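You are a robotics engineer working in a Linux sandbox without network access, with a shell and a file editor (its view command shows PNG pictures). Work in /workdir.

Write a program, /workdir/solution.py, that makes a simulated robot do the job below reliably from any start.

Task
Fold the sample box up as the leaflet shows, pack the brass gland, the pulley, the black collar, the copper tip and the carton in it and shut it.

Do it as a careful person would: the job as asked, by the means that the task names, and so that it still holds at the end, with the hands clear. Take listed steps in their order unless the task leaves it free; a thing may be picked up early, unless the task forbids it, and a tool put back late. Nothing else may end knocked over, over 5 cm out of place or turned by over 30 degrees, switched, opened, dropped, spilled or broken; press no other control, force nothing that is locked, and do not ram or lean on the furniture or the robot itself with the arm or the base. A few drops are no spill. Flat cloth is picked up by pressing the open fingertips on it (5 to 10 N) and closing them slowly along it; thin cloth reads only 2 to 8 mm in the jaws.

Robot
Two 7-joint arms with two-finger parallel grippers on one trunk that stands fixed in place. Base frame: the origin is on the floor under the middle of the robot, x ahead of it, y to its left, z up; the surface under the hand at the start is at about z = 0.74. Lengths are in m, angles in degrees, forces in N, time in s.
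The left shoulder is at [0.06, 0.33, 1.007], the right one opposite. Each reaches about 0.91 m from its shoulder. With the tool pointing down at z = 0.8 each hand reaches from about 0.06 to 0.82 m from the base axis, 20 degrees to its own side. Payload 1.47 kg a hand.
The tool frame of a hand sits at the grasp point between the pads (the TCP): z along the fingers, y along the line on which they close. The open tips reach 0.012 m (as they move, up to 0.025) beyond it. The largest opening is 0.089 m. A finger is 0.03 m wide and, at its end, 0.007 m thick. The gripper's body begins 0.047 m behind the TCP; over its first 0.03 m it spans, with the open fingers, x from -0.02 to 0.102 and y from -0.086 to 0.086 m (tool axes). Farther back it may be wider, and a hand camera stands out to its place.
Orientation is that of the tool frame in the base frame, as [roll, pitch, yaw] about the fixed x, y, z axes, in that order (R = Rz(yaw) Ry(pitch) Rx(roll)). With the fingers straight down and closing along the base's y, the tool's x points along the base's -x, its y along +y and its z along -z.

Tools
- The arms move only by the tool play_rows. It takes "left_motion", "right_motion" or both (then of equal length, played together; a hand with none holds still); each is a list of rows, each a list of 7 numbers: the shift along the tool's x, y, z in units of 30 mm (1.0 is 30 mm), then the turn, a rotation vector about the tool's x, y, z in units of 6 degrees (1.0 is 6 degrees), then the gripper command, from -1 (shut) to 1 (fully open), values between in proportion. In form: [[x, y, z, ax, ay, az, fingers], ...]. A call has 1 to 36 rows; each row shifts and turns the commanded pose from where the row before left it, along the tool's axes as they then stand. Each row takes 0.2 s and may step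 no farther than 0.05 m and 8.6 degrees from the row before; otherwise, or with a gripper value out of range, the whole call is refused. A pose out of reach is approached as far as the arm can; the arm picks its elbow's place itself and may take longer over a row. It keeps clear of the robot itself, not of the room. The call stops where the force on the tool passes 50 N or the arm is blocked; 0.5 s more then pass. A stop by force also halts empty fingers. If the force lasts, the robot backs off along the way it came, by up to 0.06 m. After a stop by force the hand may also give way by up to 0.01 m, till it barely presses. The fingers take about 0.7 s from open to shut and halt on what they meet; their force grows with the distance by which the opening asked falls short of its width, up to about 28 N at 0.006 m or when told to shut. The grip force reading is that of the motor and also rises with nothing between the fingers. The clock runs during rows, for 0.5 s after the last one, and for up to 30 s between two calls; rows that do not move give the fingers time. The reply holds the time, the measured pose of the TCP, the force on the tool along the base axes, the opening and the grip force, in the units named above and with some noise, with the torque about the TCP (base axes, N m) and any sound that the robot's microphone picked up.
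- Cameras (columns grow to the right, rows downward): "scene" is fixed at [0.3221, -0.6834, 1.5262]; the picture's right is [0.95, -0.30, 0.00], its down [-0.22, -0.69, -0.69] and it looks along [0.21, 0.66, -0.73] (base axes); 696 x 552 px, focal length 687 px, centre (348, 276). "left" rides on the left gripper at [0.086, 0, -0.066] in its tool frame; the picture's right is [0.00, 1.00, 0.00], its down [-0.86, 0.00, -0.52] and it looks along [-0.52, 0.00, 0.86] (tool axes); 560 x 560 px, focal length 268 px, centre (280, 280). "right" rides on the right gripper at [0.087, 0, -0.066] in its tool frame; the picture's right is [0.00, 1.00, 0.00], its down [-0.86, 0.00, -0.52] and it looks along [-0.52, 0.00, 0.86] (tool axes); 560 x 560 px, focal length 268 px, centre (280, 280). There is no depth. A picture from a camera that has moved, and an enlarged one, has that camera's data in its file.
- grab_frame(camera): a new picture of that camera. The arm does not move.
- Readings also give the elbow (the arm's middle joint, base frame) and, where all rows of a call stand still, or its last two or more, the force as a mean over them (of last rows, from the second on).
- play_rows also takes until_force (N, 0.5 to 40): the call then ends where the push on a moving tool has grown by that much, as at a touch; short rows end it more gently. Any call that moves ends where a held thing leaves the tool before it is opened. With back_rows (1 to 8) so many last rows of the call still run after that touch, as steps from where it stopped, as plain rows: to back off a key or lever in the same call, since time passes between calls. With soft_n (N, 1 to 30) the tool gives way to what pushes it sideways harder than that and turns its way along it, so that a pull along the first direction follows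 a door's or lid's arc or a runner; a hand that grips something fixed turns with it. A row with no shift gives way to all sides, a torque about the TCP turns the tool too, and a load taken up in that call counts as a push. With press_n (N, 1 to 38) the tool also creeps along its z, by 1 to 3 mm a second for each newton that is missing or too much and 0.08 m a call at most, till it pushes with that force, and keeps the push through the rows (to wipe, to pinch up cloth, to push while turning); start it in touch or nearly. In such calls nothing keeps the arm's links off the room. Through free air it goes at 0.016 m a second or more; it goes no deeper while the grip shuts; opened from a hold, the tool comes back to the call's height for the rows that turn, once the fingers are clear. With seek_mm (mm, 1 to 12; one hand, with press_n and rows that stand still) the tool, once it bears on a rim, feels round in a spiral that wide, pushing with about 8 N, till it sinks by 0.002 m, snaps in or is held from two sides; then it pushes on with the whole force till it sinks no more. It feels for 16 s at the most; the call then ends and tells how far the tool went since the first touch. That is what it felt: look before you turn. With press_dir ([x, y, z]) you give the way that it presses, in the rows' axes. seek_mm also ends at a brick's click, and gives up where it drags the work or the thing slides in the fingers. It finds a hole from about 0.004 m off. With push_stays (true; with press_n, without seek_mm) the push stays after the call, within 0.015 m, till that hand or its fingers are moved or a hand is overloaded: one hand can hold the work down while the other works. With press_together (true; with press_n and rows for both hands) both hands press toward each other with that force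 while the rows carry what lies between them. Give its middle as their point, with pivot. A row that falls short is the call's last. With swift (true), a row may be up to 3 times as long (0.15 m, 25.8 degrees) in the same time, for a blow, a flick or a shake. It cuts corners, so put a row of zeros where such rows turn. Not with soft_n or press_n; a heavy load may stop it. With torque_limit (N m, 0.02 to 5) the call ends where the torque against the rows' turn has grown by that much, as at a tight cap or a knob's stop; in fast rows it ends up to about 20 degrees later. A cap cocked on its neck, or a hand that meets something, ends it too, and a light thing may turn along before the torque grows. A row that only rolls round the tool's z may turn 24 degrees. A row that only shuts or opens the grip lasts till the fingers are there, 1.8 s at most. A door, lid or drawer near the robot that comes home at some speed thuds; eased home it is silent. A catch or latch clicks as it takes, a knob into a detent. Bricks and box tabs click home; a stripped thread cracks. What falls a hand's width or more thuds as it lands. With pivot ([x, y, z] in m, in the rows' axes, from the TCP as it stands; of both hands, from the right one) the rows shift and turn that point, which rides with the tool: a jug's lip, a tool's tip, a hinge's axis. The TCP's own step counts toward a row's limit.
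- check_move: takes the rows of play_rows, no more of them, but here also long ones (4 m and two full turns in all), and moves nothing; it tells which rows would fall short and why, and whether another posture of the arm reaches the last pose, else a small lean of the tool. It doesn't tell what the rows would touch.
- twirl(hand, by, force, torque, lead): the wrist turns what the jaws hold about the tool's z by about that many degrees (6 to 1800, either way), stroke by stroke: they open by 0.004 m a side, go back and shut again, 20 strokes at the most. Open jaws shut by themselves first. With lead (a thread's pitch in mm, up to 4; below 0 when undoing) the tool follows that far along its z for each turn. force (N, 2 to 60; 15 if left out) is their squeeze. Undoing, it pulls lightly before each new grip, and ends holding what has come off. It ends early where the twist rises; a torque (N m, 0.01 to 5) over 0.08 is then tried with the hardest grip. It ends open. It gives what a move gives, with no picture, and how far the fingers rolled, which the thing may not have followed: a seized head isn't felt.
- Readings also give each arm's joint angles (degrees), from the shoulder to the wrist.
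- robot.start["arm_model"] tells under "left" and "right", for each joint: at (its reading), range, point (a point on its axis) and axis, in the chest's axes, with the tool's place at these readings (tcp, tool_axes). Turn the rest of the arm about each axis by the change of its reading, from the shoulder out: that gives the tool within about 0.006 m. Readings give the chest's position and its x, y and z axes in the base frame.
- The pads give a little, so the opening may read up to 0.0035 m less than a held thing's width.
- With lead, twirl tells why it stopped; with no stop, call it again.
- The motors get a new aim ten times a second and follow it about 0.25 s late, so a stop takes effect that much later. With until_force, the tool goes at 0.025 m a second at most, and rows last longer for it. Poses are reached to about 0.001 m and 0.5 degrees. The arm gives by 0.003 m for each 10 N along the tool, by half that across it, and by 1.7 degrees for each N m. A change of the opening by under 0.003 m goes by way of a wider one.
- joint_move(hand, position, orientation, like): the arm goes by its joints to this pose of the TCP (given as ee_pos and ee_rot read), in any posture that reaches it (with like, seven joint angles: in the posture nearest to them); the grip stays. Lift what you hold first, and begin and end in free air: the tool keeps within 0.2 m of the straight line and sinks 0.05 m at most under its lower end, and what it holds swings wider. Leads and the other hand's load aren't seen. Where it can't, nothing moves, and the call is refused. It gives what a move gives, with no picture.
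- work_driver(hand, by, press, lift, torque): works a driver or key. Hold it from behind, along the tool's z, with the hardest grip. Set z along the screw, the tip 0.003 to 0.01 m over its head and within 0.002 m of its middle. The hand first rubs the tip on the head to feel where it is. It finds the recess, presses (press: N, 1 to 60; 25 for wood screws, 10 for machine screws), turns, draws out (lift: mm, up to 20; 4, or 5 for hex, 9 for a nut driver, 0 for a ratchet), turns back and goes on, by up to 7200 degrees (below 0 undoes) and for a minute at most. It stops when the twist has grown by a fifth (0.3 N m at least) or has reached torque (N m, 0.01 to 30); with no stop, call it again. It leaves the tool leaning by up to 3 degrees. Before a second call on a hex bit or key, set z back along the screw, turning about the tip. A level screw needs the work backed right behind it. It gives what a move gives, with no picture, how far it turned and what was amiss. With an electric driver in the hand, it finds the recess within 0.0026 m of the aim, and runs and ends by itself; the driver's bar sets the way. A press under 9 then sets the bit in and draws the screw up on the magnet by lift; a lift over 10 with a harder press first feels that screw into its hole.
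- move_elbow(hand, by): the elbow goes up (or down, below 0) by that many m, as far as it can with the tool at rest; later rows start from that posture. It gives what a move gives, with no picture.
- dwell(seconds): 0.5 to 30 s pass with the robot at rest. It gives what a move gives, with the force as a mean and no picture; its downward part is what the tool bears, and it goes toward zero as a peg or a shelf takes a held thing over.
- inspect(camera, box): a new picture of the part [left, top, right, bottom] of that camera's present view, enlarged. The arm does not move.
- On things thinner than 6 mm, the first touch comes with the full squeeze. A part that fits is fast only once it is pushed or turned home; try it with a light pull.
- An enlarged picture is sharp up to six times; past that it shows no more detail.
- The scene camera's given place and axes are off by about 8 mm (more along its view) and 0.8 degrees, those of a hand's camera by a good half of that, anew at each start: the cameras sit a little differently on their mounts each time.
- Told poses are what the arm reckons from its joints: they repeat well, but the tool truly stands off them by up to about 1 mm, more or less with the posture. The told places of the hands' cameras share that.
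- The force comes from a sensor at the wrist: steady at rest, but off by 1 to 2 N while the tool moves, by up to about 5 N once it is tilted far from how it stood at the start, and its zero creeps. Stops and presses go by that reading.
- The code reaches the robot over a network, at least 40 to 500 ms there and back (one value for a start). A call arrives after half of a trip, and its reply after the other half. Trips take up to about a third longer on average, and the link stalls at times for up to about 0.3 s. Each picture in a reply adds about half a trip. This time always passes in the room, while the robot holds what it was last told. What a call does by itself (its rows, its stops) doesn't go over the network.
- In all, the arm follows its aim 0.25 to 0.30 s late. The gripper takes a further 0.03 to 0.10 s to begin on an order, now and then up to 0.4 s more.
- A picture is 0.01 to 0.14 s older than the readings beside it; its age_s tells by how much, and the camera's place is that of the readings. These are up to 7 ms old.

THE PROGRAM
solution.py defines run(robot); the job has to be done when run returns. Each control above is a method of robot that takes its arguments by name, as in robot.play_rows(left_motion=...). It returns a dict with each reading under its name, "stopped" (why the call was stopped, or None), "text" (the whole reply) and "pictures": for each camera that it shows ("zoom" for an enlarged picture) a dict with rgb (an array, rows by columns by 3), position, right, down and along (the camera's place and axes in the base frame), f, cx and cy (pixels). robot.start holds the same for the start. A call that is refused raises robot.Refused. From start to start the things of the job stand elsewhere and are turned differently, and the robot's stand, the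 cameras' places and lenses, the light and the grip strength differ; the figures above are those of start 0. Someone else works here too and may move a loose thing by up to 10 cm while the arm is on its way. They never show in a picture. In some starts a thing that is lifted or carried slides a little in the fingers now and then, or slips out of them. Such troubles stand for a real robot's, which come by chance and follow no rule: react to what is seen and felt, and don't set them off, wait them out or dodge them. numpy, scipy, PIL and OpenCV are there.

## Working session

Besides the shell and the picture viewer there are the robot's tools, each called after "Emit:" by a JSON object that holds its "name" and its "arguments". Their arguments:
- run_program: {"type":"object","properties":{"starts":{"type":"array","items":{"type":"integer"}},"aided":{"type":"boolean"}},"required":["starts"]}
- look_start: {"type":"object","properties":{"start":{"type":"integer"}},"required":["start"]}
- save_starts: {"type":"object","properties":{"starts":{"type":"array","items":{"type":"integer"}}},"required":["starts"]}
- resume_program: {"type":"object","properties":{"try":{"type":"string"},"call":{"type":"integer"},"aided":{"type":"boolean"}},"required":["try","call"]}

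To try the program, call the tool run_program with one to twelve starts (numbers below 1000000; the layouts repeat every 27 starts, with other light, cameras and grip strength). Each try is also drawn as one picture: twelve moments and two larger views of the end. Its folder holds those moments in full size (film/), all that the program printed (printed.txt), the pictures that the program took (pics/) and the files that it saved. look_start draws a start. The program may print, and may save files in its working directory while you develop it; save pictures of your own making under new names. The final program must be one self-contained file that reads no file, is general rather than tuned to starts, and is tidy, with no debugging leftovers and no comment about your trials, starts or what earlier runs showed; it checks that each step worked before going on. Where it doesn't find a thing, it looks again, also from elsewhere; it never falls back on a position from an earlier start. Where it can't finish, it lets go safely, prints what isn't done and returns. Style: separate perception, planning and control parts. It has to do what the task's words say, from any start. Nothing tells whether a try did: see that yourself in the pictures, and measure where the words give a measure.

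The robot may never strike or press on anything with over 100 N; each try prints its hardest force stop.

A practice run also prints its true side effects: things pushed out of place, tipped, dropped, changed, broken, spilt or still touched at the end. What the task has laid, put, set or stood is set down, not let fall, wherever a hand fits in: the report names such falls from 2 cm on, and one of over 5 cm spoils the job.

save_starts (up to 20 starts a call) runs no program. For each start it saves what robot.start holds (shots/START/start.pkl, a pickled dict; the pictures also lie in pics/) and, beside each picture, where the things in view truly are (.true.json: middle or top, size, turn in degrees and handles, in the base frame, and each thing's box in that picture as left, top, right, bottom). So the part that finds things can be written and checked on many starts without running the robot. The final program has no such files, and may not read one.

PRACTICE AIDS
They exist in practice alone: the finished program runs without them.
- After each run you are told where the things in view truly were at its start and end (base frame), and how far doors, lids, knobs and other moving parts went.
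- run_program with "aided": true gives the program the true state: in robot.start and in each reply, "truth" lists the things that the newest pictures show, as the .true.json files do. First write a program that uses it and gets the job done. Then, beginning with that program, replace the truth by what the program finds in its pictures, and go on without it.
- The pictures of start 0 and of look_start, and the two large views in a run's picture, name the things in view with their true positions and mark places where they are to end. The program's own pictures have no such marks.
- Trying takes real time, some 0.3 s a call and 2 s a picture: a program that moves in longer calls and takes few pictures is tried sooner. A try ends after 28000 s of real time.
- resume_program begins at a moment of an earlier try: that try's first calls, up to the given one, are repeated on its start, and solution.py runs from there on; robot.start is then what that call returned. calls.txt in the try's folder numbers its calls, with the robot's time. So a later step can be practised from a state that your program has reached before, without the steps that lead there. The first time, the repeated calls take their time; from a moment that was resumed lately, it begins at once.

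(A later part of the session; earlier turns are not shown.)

```bash
cd /workdir && f(){ cut -c1-190 runs/$1_start11/printed.txt | sed -E 's/ (lfe|rfe|lbe|rbe)=[0-9]*//g'; }; for r in 026 027 028 029 030; do echo "== $r"; sed -n '/^def servo/,$p' runs/${r}_start11/solution.py | tail -n +6 | grep -v '^def spin' | cut -c1-170 | tail -n 12 ; f $r | grep -v '!!' | tail -n 24 | cut -c1-130 | sed -E 's/^[0-9]+ t[0-9]+ //; s/L tip.*R tip/R tip/'; done 2>/dev/null | cut -c1-170 | tail -n 130
```

```text
    def G(b,h,w,**kw): return b.go(**{h:w},**kw)
                              ~~~~^^^^^^^^^^^^^^
  File "solution.py", line 127, in go
    if np.linalg.norm(e)>(25 if h in s.dirty else 4): s.report(D,o); raise RuntimeError(f'off {h} {e}')
                                                                     ^^^^^^^^^^^^^^^^^^^^^^^^^^^^^^^^^^
RuntimeError: off right [ -0.8   1.1 -15.6]
== 027
    return o
def run(robot):
    b=Bot(robot); h='right'; w=c_edge(b,0,24,60); b.off=np.zeros(3)
    G(b,h,[(w[0]-b.B@V(8,0,0),*w[1:]),w])
    servo(b,h,[c_edge(b,p/16,p,60) for p in (32,40,48,56)])
    servo(b,h,[c_edge(b,p/16,p,50) for p in (64,72,78)])
    for a,p in ((4,80),(10,88),(20,95),(35,100),(50,106),(63,112),(73,118)):
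        servo(b,h,[c_f(b,-1,a,p,18,34,wt=p-55)],lim=8)
    b.snap('scene','g0',(-40,0,30),260)
R tip[-128.9    0.1   10.1] F[-0.7  0.1 -0.6] g59.8  iw=19 wt=5 ls=74 box(1,0,0;-0,0)
R tip[-112.7    0.2   35.5] F[-3.1 -0.4  0. ] g60.5  iw=36 wt=14 fw=6 ls=74 box(1,-1,0;0,0)
R tip[-100.8    0.    43.6] F[-4.  -0.3  1.1] g50.8  iw=49 wt=19 fw=10 ls=74 box(2,-1,0;0,0)
R tip[-105.8    0.7   27.7] F[-2.4  0.6  0.2] g34.6  iw=51 wt=19 fw=9 ls=74 box(2,-1,0;0,0)
R tip[-101.5   -0.4   32.2] F[-3.3  0.3 -0.5] g34.6  iw=50 wt=19 fw=14 ls=74 box(3,-1,0;1,0)
R tip[-93.1  -0.4  42. ] F[-6.6 -1.9  1.6] g35.3  iw=49 wt=20 fw=25 ls=74 box(3,-1,0;1,0)
R tip[-78.4   0.3  51.5] F[-6.7 -2.1  4.7] g35.3  iw=54 wt=24 fw=40 ls=73 box(4,-1,0;0,0)
R tip[-63.1   0.1  55.5] F[-5.7 -2.8  8.2] g35.3  iw=59 wt=31 fw=53 ls=70 box(4,-1,0;1,0)
R tip[-49.1   0.2  56.5] F[-4.1 -2.7 13.4] g35.3  iw=58 wt=35 fw=69 ls=70 box(4,-1,0;1,0)
R tip[-39.9   0.7  51.5] F[-1.6 -3.8 17. ] g40.0  iw=50 wt=35 fw=86 ls=73 box(4,-1,0;1,0)
== 028
    for g,w in ((12,19),(6,17),(0,13),(0,10)):
        G(b,h,[b.P((-65.8,-15,w),R,g)]*3)
    G(b,h,[b.rel(h,(0,0,0),10.5)]*3)
    up(b,'left',80); RH=tool((0,-1,0),(0,1,0),15)
    G(b,'left',[b.P((-64,66,80),RH,0),b.P((-64,66,56),RH,0)])
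    for N in (10,20,30):
        G(b,'left',[b.rel('left',(0,0,0))]*7,press_n=N,press_dir=tdir(b,'left',-UP))
    up(b,'left',80)
    G(b,h,[b.rel(h,(0,0,0),30)]*3); up(b,h,90)
    b.snap('scene','g2',(-40,0,30),260)
def run(robot):
    b=Bot(robot); frontlift(b); roll(b)
R tip[-70.1 -12.7  23. ] F[-7.1 -1.5  9.3] g57.6  iw=68 wt=17 fw=48 ls=70 box(12,2,0;1,0)
R tip[-73.1 -12.5  19.7] F[-12.6  -4.3  13.9] g57.6  iw=72 wt=18 fw=43 ls=70 box(12,2,0;1,0)
R tip[-75.5 -12.8  16.7] F[-16.5  -5.4  15.7] g57.6  iw=75 wt=20 fw=38 ls=70 box(12,2,0;1,0)
R tip[-75.5 -12.7  16.4] F[-16.3  -5.1  14.8] g57.6  iw=75 wt=20 fw=38 ls=70 box(13,3,0;1,0)
stopped in row 2 (right hand): the held thing left the tool; the commanded pose is now the measured one
L tip[42.5 35.6 59.4] F[-0.1  0.1 -0.2] g0.0 STOP row 2 (the held thing left the tool; the comma iw=58 wt=13 fw=13 ls=70 b
Traceback (most recent call last):
  File "solution.py", line 275, in run
    b=Bot(robot); frontlift(b); roll(b)
                                ~~~~^^^
  File "solution.py", line 268, in roll
    G(b,'left',[b.P((-64,66,80),RH,0),b.P((-64,66,56),RH,0)])
    ~^^^^^^^^^^^^^^^^^^^^^^^^^^^^^^^^^^^^^^^^^^^^^^^^^^^^^^^^
  File "solution.py", line 170, in G
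    def G(b,h,w,**kw): return b.go(**{h:w},**kw)
                              ~~~~^^^^^^^^^^^^^^
  File "solution.py", line 104, in go
    if cl<2 and not getattr(s,'touch',False): raise RuntimeError('hands meet')
                                              ^^^^^^^^^^^^^^^^^^^^^^^^^^^^^^^^
RuntimeError: hands meet
== 029
    G(b,h,[b.rel(h,(0,0,0))]*6,press_n=15,push_stays=True)
def roll(b):
    h='right'; w=c_edge(b,0,24,60); b.off=np.zeros(3)
    G(b,h,[(w[0]-b.B@V(8,0,0),*w[1:]),w])
    G(b,h,[c_edge(b,p/16,p,60) for p in (32,40,48,56)]+[c_edge(b,p/16,p,50) for p in (64,72)])
    for a,p in ((15,72),(35,72),(55,74),(75,78),(92,84),(93,100),(93,118),(92,132)):
        G(b,h,[c_f(b,-1,a,p,30,36)])
    G(b,h,[c_f(b,-1,85,90,32,36),c_f(b,-1,65,60,32,36),c_f(b,-1,40,45,32,50)])
    up(b,h,95)
    b.snap('scene','g1',(-40,0,30),260)
def run(robot):
    b=Bot(robot); up(b,'left',75); pinch_side(b,'left'); b.sync(); roll(b)
R tip[-129.2  -13.7   10.5] F[-0.6  0.4 -0.3] g60.1  ls=91 iw=18 rs=74 box(0,-1,0;0,0)
R tip[-106.   -16.1   40.2] F[-3.3 -0.9 -0.3] g50.0  ls=90 iw=44 fw=7 rs=74 box(2,-2,0;1,0)
R tip[-104.   -16.7   48. ] F[-3.3 -0.2 -1.9] g36.7  ls=89 iw=50 fw=8 rs=74 box(2,-2,0;1,0)
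R tip[-83.7 -16.1  64. ] F[-0.1  0.4 -0.4] g36.0  ls=90 iw=22 rs=74 box(3,-1,0;1,0)
R tip[-61.5 -14.3  71.3] F[ 0.   0.3 -0.1] g36.0  ls=90 iw=22 rs=74 box(3,-1,0;1,0)
R tip[-36.6 -14.   67.9] F[-0.3  0.4 -0.5] g36.0  ls=90 rs=74 iw=22 box(3,-1,0;1,0)
Traceback (most recent call last):
  File "solution.py", line 252, in run
    b=Bot(robot); up(b,'left',75); pinch_side(b,'left'); b.sync(); roll(b)
                                                                   ~~~~^^^
  File "solution.py", line 247, in roll
    G(b,h,[c_f(b,-1,a,p,30,36)])
    ~^^^^^^^^^^^^^^^^^^^^^^^^^^^
  File "solution.py", line 170, in G
    def G(b,h,w,**kw): return b.go(**{h:w},**kw)
                              ~~~~^^^^^^^^^^^^^^
  File "solution.py", line 104, in go
    if cl<2 and not getattr(s,'touch',False): raise RuntimeError('hands meet')
                                              ^^^^^^^^^^^^^^^^^^^^^^^^^^^^^^^^
RuntimeError: hands meet
== 030
    print(b.tip('left'),b.tip('right'))
    b.cmd[h]=(*b.meas(h),4)
    G(b,'left',b.rel('left',(0,15,70)),quiet=True)
    R=tool((-1,0,0),(0,1,0),60); tp=(-15,0,0)
    G(b,'left',[b.P((-65,170,120),tool((-1,0,0)),0),b.P((-65,130,100),R,0,tp),b.P((-65.6,68,60),R,0,tp),b.P((-65.6,68,54),R,0,tp)])
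    G(b,h,[b.rel(h,(0,0,0),10.5)]*3)
    for N in (8,15,22,30):
        o=G(b,'left',[b.rel('left',(0,0,0))]*7,press_n=N,press_dir=tdir(b,'left',-UP)); print(o.keys()) if N==8 else 0
    b.snap('scene','g0',(-40,0,30),200)
    G(b,'left',b.rel('left',(0,60,40)))
    G(b,h,[b.rel(h,(0,0,0),30)]*3); up(b,h,90)
    b.snap('scene','g2',(-40,0,30),260)
[51.8 35.9  5.1] [-65.6   1.3  16.4]
   off left [-4.1  4.4 -1.4]
Traceback (most recent call last):
  File "solution.py", line 243, in run
    G(b,'left',[b.P((-65,170,120),tool((-1,0,0)),0),b.P((-65,130,100),R,0,tp),b.P((-65.6,68,60),R,0,tp),b.P((-65.6,68,54),R,0,tp)]
    ~^^^^^^^^^^^^^^^^^^^^^^^^^^^^^^^^^^^^^^^^^^^^^^^^^^^^^^^^^^^^^^^^^^^^^^^^^^^^^^^^^^^^^^^^^^^^^^^^^^^^^^^^^^^^^^^^^^^^^^^^^^^^^
  File "solution.py", line 170, in G
    def G(b,h,w,**kw): return b.go(**{h:w},**kw)
                              ~~~~^^^^^^^^^^^^^^
  File "solution.py", line 104, in go
    if cl<2 and not getattr(s,'touch',False): raise RuntimeError('hands meet')
                                              ^^^^^^^^^^^^^^^^^^^^^^^^^^^^^^^^
RuntimeError: hands meet
```

```bash
cd /workdir && grep -l "iw=1[12][0-9]" runs/0[012]*/printed.txt; r=$(grep -l "iw=1[12][0-9]" runs/0[012]*/printed.txt | tail -1); d=$(dirname $r); sed -n '/^def run/,$p' $d/solution.py | cut -c1-170; grep -v '!!' $r | sed -E 's/ (lfe|rfe|lbe|rbe)=[0-9]*//g; s/^[0-9]+ t[0-9]+ //; s/L tip.*R tip/R tip/' | cut -c1-120 | head -40; echo; grep -h "edge at" runs/*/printed.txt | sort | uniq -c | sort -rn | head -12; cat dev/e15.py | tail -12 | cut -c1-200
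```

```text
runs/024_start11/printed.txt
runs/025_start11/printed.txt
runs/026_start11/printed.txt
def run(robot):
    b=Bot(robot); h='right'; R=RL(0)
    for g in (15,8,0):
        G(b,h,[b.P((-70.6+max(g,10)/2,0,21),R,g)]*3)
    for k in range(4):
        G(b,h,[b.rel(h,(0,0,-4),0)]*2)
    for g in (4,7):
        G(b,h,[b.rel(h,(0,0,0),g)]*3)
    b.snap('scene','g0',(-40,0,30),200)
    G(b,h,[b.P((-65.6,0,12),R,g) for g in (10,20,30,30)])
    G(b,h,[b.P((-65.6,0,80),R,30)])
    up(b,'left',80)
    b.go(left=(V(380,400,1000),DOWN,89),right=(V(330,-480,1000),DOWN,89),quiet=True)
    b.snap('scene','g1',(-20,0,30),200); print(b.angles())
R tip[-61.4   0.6  19.8] F[ 3.6 -1.2  1.4] g17.6  wt=27 iw=133 fw=90 ls=90 rs=90 box(0,0,0;-0,0)
R tip[-62.5   0.7  19.8] F[5.1 0.  1.2] g15.1  wt=33 iw=131 fw=91 ls=90 rs=90 box(0,0,0;-0,0)
R tip[-63.2   0.7  19.6] F[ 3.8 -1.2  3.3] g14.0  wt=38 iw=129 fw=91 ls=90 rs=90 box(0,0,0;-0,0)
R tip[-64.6   0.7  18.3] F[-0.4 -4.   8.9] g11.2  wt=48 iw=126 fw=91 ls=90 rs=90 box(0,0,0;-0,0)
R tip[-65.6   0.7  17.2] F[-3.7 -6.9 15.8] g9.4  wt=57 iw=122 fw=91 ls=90 rs=90 box(0,0,0;-0,0)
R tip[-65.4   0.9  17. ] F[-6.2 -9.5 23.5] g9.4  wt=58 iw=121 fw=91 ls=90 rs=90 box(0,0,0;-0,0)
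R tip[-65.3   1.2  16.5] F[ -8.5 -11.5  30.1] g9.4  wt=59 iw=120 fw=91 ls=90 rs=90 box(0,0,0;-0,0)
R tip[-65.1   1.2  16.6] F[-1.9  0.2 -0.4] g9.4  wt=59 iw=120 fw=91 ls=90 rs=90 box(0,0,0;0,0)
R tip[-65.    1.1  16.6] F[ 0.6  0.4 -0.3] g9.4  wt=59 iw=120 fw=91 ls=90 rs=90 box(1,0,0;0,0)
R tip[-65.7   1.8   1. ] F[ 1.5 -0.7  6.6] g30.2  fw=90 iw=122 wt=50 ls=90 rs=89 box(1,0,0;0,0)
R tip[-66.9   0.9  64.4] F[-0.2 -0.4 -0.6] g29.5  iw=75 wt=32 fw=51 ls=79 rs=79 box(1,0,0;0,0)
Traceback (most recent call last):
  File "solution.py", line 246, in run
    G(b,h,[b.P((-65.6,0,80),R,30)])
    ~^^^^^^^^^^^^^^^^^^^^^^^^^^^^^^
  File "solution.py", line 169, in G
    def G(b,h,w,**kw): return b.go(**{h:w},**kw)
                              ~~~~^^^^^^^^^^^^^^
  File "solution.py", line 127, in go
    if np.linalg.norm(e)>(25 if h in s.dirty else 4): s.report(D,o); raise RuntimeError(f'off {h} {e}')
                                                                     ^^^^^^^^^^^^^^^^^^^^^^^^^^^^^^^^^^
RuntimeError: off right [ -0.8   1.1 -15.6]

      1   edge at [277.2  -1.7   1.2]
      1   edge at [277.   -2.3   1.1]
      1   edge at [190.3 116.   -0. ]
      1   edge at [-160.8  -47.6    0.9]
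      1   edge at [-159.5    0.1    0.6]
      1   edge at [-159.4  -10.4    1.2]
      1   edge at [-159.3  -10.     1. ]
      1   edge at [-158.8    0.2    0.9]
      1   edge at [-158.2   -0.1    0.7]
      1   edge at [-142.8    0.9    0.6]
      1   edge at [ 189.8 -117.1    0.5]
      1   edge at [  1.2 129.3  -0.1]
    G(b,'left',[b.P((-57,50,90),RH,0,tp),b.P((-57,50,56),RH,0,tp)])
    G(b,'left',[b.rel('left',(0,0,0))]*7,press_n=15,push_stays=True,press_dir=tdir(b,'left',-UP)); b.sync(); print(b.tip('left',tp)); b.both=False
    w=lidpush(b,31); G(b,h,[(w[0]+V(12,0,70),*w[1:]),(w[0]+V(12,0,0),*w[1:])])
    for a0,a1 in ((31,60),(60,90),(90,115),(115,138),(138,152),(152,160),(160,165),(165,170)):
        G(b,h,[lidpush(b,A) for A in np.linspace(a0,a1,5)[1:]])
    G(b,'left',[b.rel('left',(0,0,15)),b.rel('left',(-30,80,60))])
    for a0,a1 in ((170,175),(175,181)):
        G(b,h,[lidpush(b,A) for A in np.linspace(a0,a1,3)[1:]])
    for N in (6,15):
        G(b,h,[b.rel(h,(0,0,0))]*5,press_n=N)
    G(b,h,b.rel(h,(0,0,20)));G(b,h,b.rel(h,(0,0,40)));G(b,h,b.rel(h,(60,-250,60)))
    b.snap('scene','g2',(0,0,50),260); print(b.angles())
```

```bash
cd /workdir && for r in 023 024; do d=runs/${r}_start11; echo == $r; sed -n '/^def run/,$p' $d/solution.py | cut -c1-170; grep -v '!!' $d/printed.txt | sed -E 's/ (lfe|rfe|lbe|rbe)=[0-9]*//g; s/^[0-9]+ t[0-9]+ //; s/L tip.*R tip/R tip/' | cut -c1-110 | head -24; done; grep -h "edge at" runs/*/printed.txt | tail -14 | tr '\n' ' '; tail -3 runs/042_start11/calls.txt
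```

```text
== 023
def run(robot):
    b=Bot(robot); h='right'; s=-1; e=V(0,s,0); H=(0,86.6*s,1.5)
    RG=lambda a:(tool((0,1,0),e,np.interp(a,(90,135),(6,16))),a,10,26)
    for N in (10,18,26,34):
        G(b,h,[padpush(b,H,e,44.6,*RG(a)) for a in (110,122,134)],quiet=True)
        n=-e*sind(138)+UP*cosd(138)
        G(b,h,[b.rel(h,(0,0,0))]*8,press_n=N,press_dir=tdir(b,h,n))
        G(b,h,[padpush(b,H,e,44.6,*RG(a)) for a in np.arange(130,55,-12)])
R tip[  1.1 -48.4  28.5] F[-1.  -6.1  5.3] g27.4  rs=138-6-6 box(0,0,0;0,0)
R tip[  0.  -99.3  31.1] F[-0.1 -0.5  0.3] g26.3  rs=76-1-1 box(0,0,0;0,0)
R tip[  0.3 -44.6  25.9] F[-2.2 -9.4 10.5] g27.7  rs=145-22-22 box(0,-1,0;0,0)
R tip[ -0.  -99.1  32.7] F[-0.5 -0.5  0.3] g26.3  rs=81-7-7 box(0,-1,0;0,0)
R tip[  0.  -42.1  22. ] F[ -4.6 -11.5  14.2] g28.1  rs=152-48-48 box(0,-1,0;0,0)
R tip[ -0.3 -99.4  32.2] F[-0.6 -0.3  0.2] g26.3  rs=85-25-25 box(0,-1,0;0,0)
R tip[  0.3 -39.3  16.8] F[ -6.3 -19.8  23.3] g29.2  rs=161-79-79 box(1,0,0;0,0)
R tip[  -0.2 -101.6   34.3] F[-0.4 -0.5  0.1] g26.3  rs=84-39-39 box(1,0,0;0,0)
Traceback (most recent call last):
  File "solution.py", line 240, in run
    G(b,h,[padpush(b,H,e,44.6,*RG(a)) for a in np.arange(130,55,-12)])
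    ~^^^^^^^^^^^^^^^^^^^^^^^^^^^^^^^^^^^^^^^^^^^^^^^^^^^^^^^^^^^^^^^^^
  File "solution.py", line 167, in G
    def G(b,h,w,**kw): return b.go(**{h:w},**kw)
                              ~~~~^^^^^^^^^^^^^^
  File "solution.py", line 125, in go
    if np.linalg.norm(e)>4: s.report(D,o); raise RuntimeError(f'off {h} {e}')
                                           ^^^^^^^^^^^^^^^^^^^^^^^^^^^^^^^^^^
RuntimeError: off right [-1.  -3.9  4.3]
== 024
def run(robot):
    b=Bot(robot); sides(b); frontlift(b); roll(b)
L tip[ 0.6 49.1  2.3] F[-7.7  4.8 24.6] g0.0   box(1,-1,0;0,0)
R tip[   0.  -108.2    3.7] F[-0.1 -0.3  0.4] g59.8 STOP row 3 ( changed by as muc  box(0,0,0;0,0)
R tip[   1.9 -101.9    3.9] F[ 0.  -1.6  0.6] g60.1 STOP row 5 ( changed by as muc  box(1,-1,0;0,0)
R tip[   2.  -100.2    3. ] F[  0.5 -12.2   4.5] g61.9   box(1,0,0;0,0)
  edge at [   1.8 -130.1    0.6]
R tip[  1.5 -98.8  11.2] F[  0.9 -12.8  -0.7] g61.9  rs=11 box(1,0,0;-0,0)
R tip[  2.2 -93.4  23.6] F[  0.2 -13.9   2.4] g62.3  rs=27 box(2,1,0;-0,0)
R tip[  2.  -84.7  35.2] F[ -0.9 -12.4   7. ] g62.3  rs=46 box(2,1,0;-0,0)
R tip[  2.2 -72.6  44. ] F[-0.1 -8.4  8.6] g61.6  rs=66 box(2,1,0;-0,0)
R tip[   0.4 -102.9   15.2] F[-0.2 -0.4  0.1] g59.8  rs=30 box(2,1,0;-0,0)
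R tip[  1.  -48.2  30.7] F[ 0.3 -3.   3.9] g26.3  rs=134 box(2,1,0;-0,0)
R tip[  0.9 -43.3  25.8] F[-2.  -8.9 11.5] g27.4  rs=145-23-23 box(2,1,0;-0,0)
R tip[ -0.2 -98.3  32. ] F[-0.3 -0.5  0. ] g25.9  rs=77-8-8 box(2,1,0;-0,0)
R tip[  1.1 -48.8   2.5] F[-4.4 -6.9 24.1] g0.0  rs=77-8-8 box(1,2,0;0,0)
L tip[ -0.3 109.    3.5] F[0.1 0.1 0.2] g60.5 STOP row 3 (he force on the tool changed by as much rs=77-8-8 bo
L tip[ -0.3 103.    3.2] F[ 0.  -0.2 -0.1] g60.1 STOP row 4 (he force on the tool changed by as much rs=77-8-8
L tip[ 1.1 99.7  2.5] F[-1.4 12.4  2.5] g62.6  rs=77-8-8 box(1,0,0;-0,0)
  edge at [  0.9 129.6  -0.1]
L tip[ 1.3 98.4 12.4] F[-0.  12.9 -0.6] g62.3  ls=13 rs=77-8-8 box(1,0,0;-0,0)
L tip[ 1.5 93.1 24.3] F[-0.9 13.3  2.9] g62.6  ls=30 rs=77-8-8 box(1,0,0;-0,0)
L tip[ 1.8 83.9 35.5] F[-2.5 11.8  7.4] g62.6  rs=77 ls=48-8-8 box(1,0,0;-0,0)
L tip[ 1.7 71.4 44.3] F[-2.2  7.2  8.8] g61.9  rs=77 ls=68-8-8 box(1,0,0;-0,0)
L tip[  0.  100.   15.2] F[-0.  -0.3 -0.1] g60.1  ls=31 rs=77-8-8 box(1,0,0;-0,0)
L tip[ 0.7 49.1 30.5] F[-1.3  1.7  3.4] g25.9  rs=77 ls=134-8-8 box(1,0,0;-0,0)
  edge at [  0.7 130.1   0.2]   edge at [-159.3  -10.     1. ]   edge at [-160.8  -47.6    0.9]   edge at [-158.8    0.2    0.9]   edge at [-142.8    0.9    0.6]   edge at [-158.2   -0.1    0.7]   edge at [   1.8 -130.1    0.6]   edge at [  0.9 129.6  -0.1]   edge at [-159.5    0.1    0.6]   edge at [-159.4  -10.4    1.2]   edge at [ 189.8 -117.1    0.5]   edge at [190.3 116.   -0. ]   edge at [277.   -2.3   1.1]   edge at [277.2  -1.7   1.2] 311 526.6 s inspect
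312 537.6 s dwell
313 537.8 s inspect
```

```bash
cd /workdir && d=runs/024_start11; sed -n '/^def roll/,/^def run/p' $d/solution.py | cut -c1-170; grep -v '!!' $d/printed.txt | sed -E 's/ (lfe|rfe|lbe|rbe|ls|rs)=[-0-9]*//g; s/^[0-9]+ t[0-9]+ //; s/L tip.*R tip/R tip/' | cut -c1-100 | tail -n 22
```

```text
def roll(b):
    h='right'; w=c_edge(b,0,24,60); b.off=np.zeros(3)
    G(b,h,[(w[0]-b.B@V(8,0,0),*w[1:]),w])
    servo(b,h,[c_edge(b,p/16,p,60) for p in (32,40,48,56)])
    servo(b,h,[c_edge(b,p/16,p,50) for p in (64,72,78)])
    for a,p in ((10,80),(20,83),(35,88),(50,95),(65,103),(78,112)):
        servo(b,h,[c_f(b,-1,a,p,30,max(24,50-a))])
    b.snap('scene','g0',(-40,0,30),260)
    servo(b,h,[c_f(b,-1,78,114,30,g) for g in (20,16,12,8,4,0,0)])
    servo(b,h,[c_f(b,1,80,92,30,0,0)])
    servo(b,h,[c_f(b,1,80,92,30,g,0) for g in (4,8,12,16,20,24,28,32,36,40,44,48,48)])
    b.snap('scene','g1',(-40,0,30),260)
    for a,p in ((80,110),(81,125),(82,140),(84,152),(86,162),(88,170)):
        q,n=chain(a,p,30)
        servo(b,h,[c_f(b,1,a,p,30,q[0]+74+44*cosd(a),0)])
    b.snap('scene','g2',(-40,0,30),260)
def run(robot):
R tip[-113.5   -0.1   36.3] F[-3.9  0.   0.8] g60.5  iw=35 wt=14 fw=6 box(1,-1,0;0,0)
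R tip[-100.7    0.7   42.9] F[-3.9 -0.2  1.3] g51.1  iw=50 wt=19 fw=8 box(2,-1,0;0,0)
R tip[-99.8  -0.2  44.9] F[-2.9  0.5 -0.7] g40.7  iw=50 wt=20 fw=14 box(2,-2,0;1,0)
R tip[-95.8  -0.4  53.2] F[-3.4 -0.2 -0.2] g30.2  iw=50 wt=20 fw=24 box(3,-1,0;1,0)
R tip[-81.8  -0.   61.6] F[-3.9 -1.7  2.5] g24.8  iw=54 wt=22 fw=38 box(3,-1,0;1,0)
R tip[-63.4   0.4  63.2] F[-3.2 -0.7  3.1] g24.8  iw=62 wt=25 fw=51 box(3,-1,0;1,0)
R tip[-44.3   0.5  61.4] F[-2.3 -1.4  8.7] g24.8  iw=68 wt=24 fw=68 box(3,-1,0;1,0)
R tip[-31.9   0.8  51.6] F[ 0.9 -0.3  9.3] g26.6  iw=66 wt=23 fw=89 box(3,-1,0;1,0)
R tip[-37.7   1.2  57.8] F[ 6.7 -0.2 20.7] g0.0  iw=76 wt=21 fw=76 box(3,-1,0;1,0)
stopped in row 1 (right hand): the held thing left the tool; the commanded pose is now the measured 
R tip[-44.    0.9  61.4] F[-0.5  0.1  2.3] g0.0 STOP row 1 (the held thing left the tool; the comma 
R tip[-43.2   0.8  60.1] F[ 3.2  0.  12.2] g0.0  iw=78 wt=20 fw=71 box(3,-1,0;1,0)
R tip[-68.4   0.7  57.2] F[1.9 1.1 8. ] g49.0  iw=82 wt=19 fw=71 box(3,-1,0;1,0)
R tip[-63.3   0.4  48.1] F[2.4 0.9 7.9] g38.5  iw=95 wt=20 fw=71 box(3,-1,0;1,0)
R tip[-60.1   0.4  39.7] F[5.3 2.  6.3] g37.1  iw=104 wt=20 fw=76 box(3,-1,0;1,0)
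R tip[-58.8   0.3  37.2] F[ 6.5  0.7 15.2] g35.3  iw=109 wt=18 fw=78 box(3,-1,0;1,0)
R tip[-57.6   0.4  35.4] F[ 4.8 -4.  24.5] g33.1  wt=10 iw=118 fw=80 box(3,-1,0;1,0)
stopped in row 1 (right hand): the held thing left the tool; the commanded pose is now the measured 
R tip[-59.5  -0.5  19.8] F[2.9 0.4 1.5] g24.8 STOP row 1 (the held thing left the tool; the comma wt
stopped in row 1 (right hand): the held thing left the tool; the commanded pose is now the measured 
R tip[-57.8  -0.5  21.3] F[2.6 0.7 0.6] g24.8 STOP row 1 (the held thing left the tool; the comma wt
R tip[-60.   -1.   20.1] F[ 9.8  1.5 -0.1] g20.9  wt=24 iw=134 fw=91 box(2,-2,0;-0,0)
```

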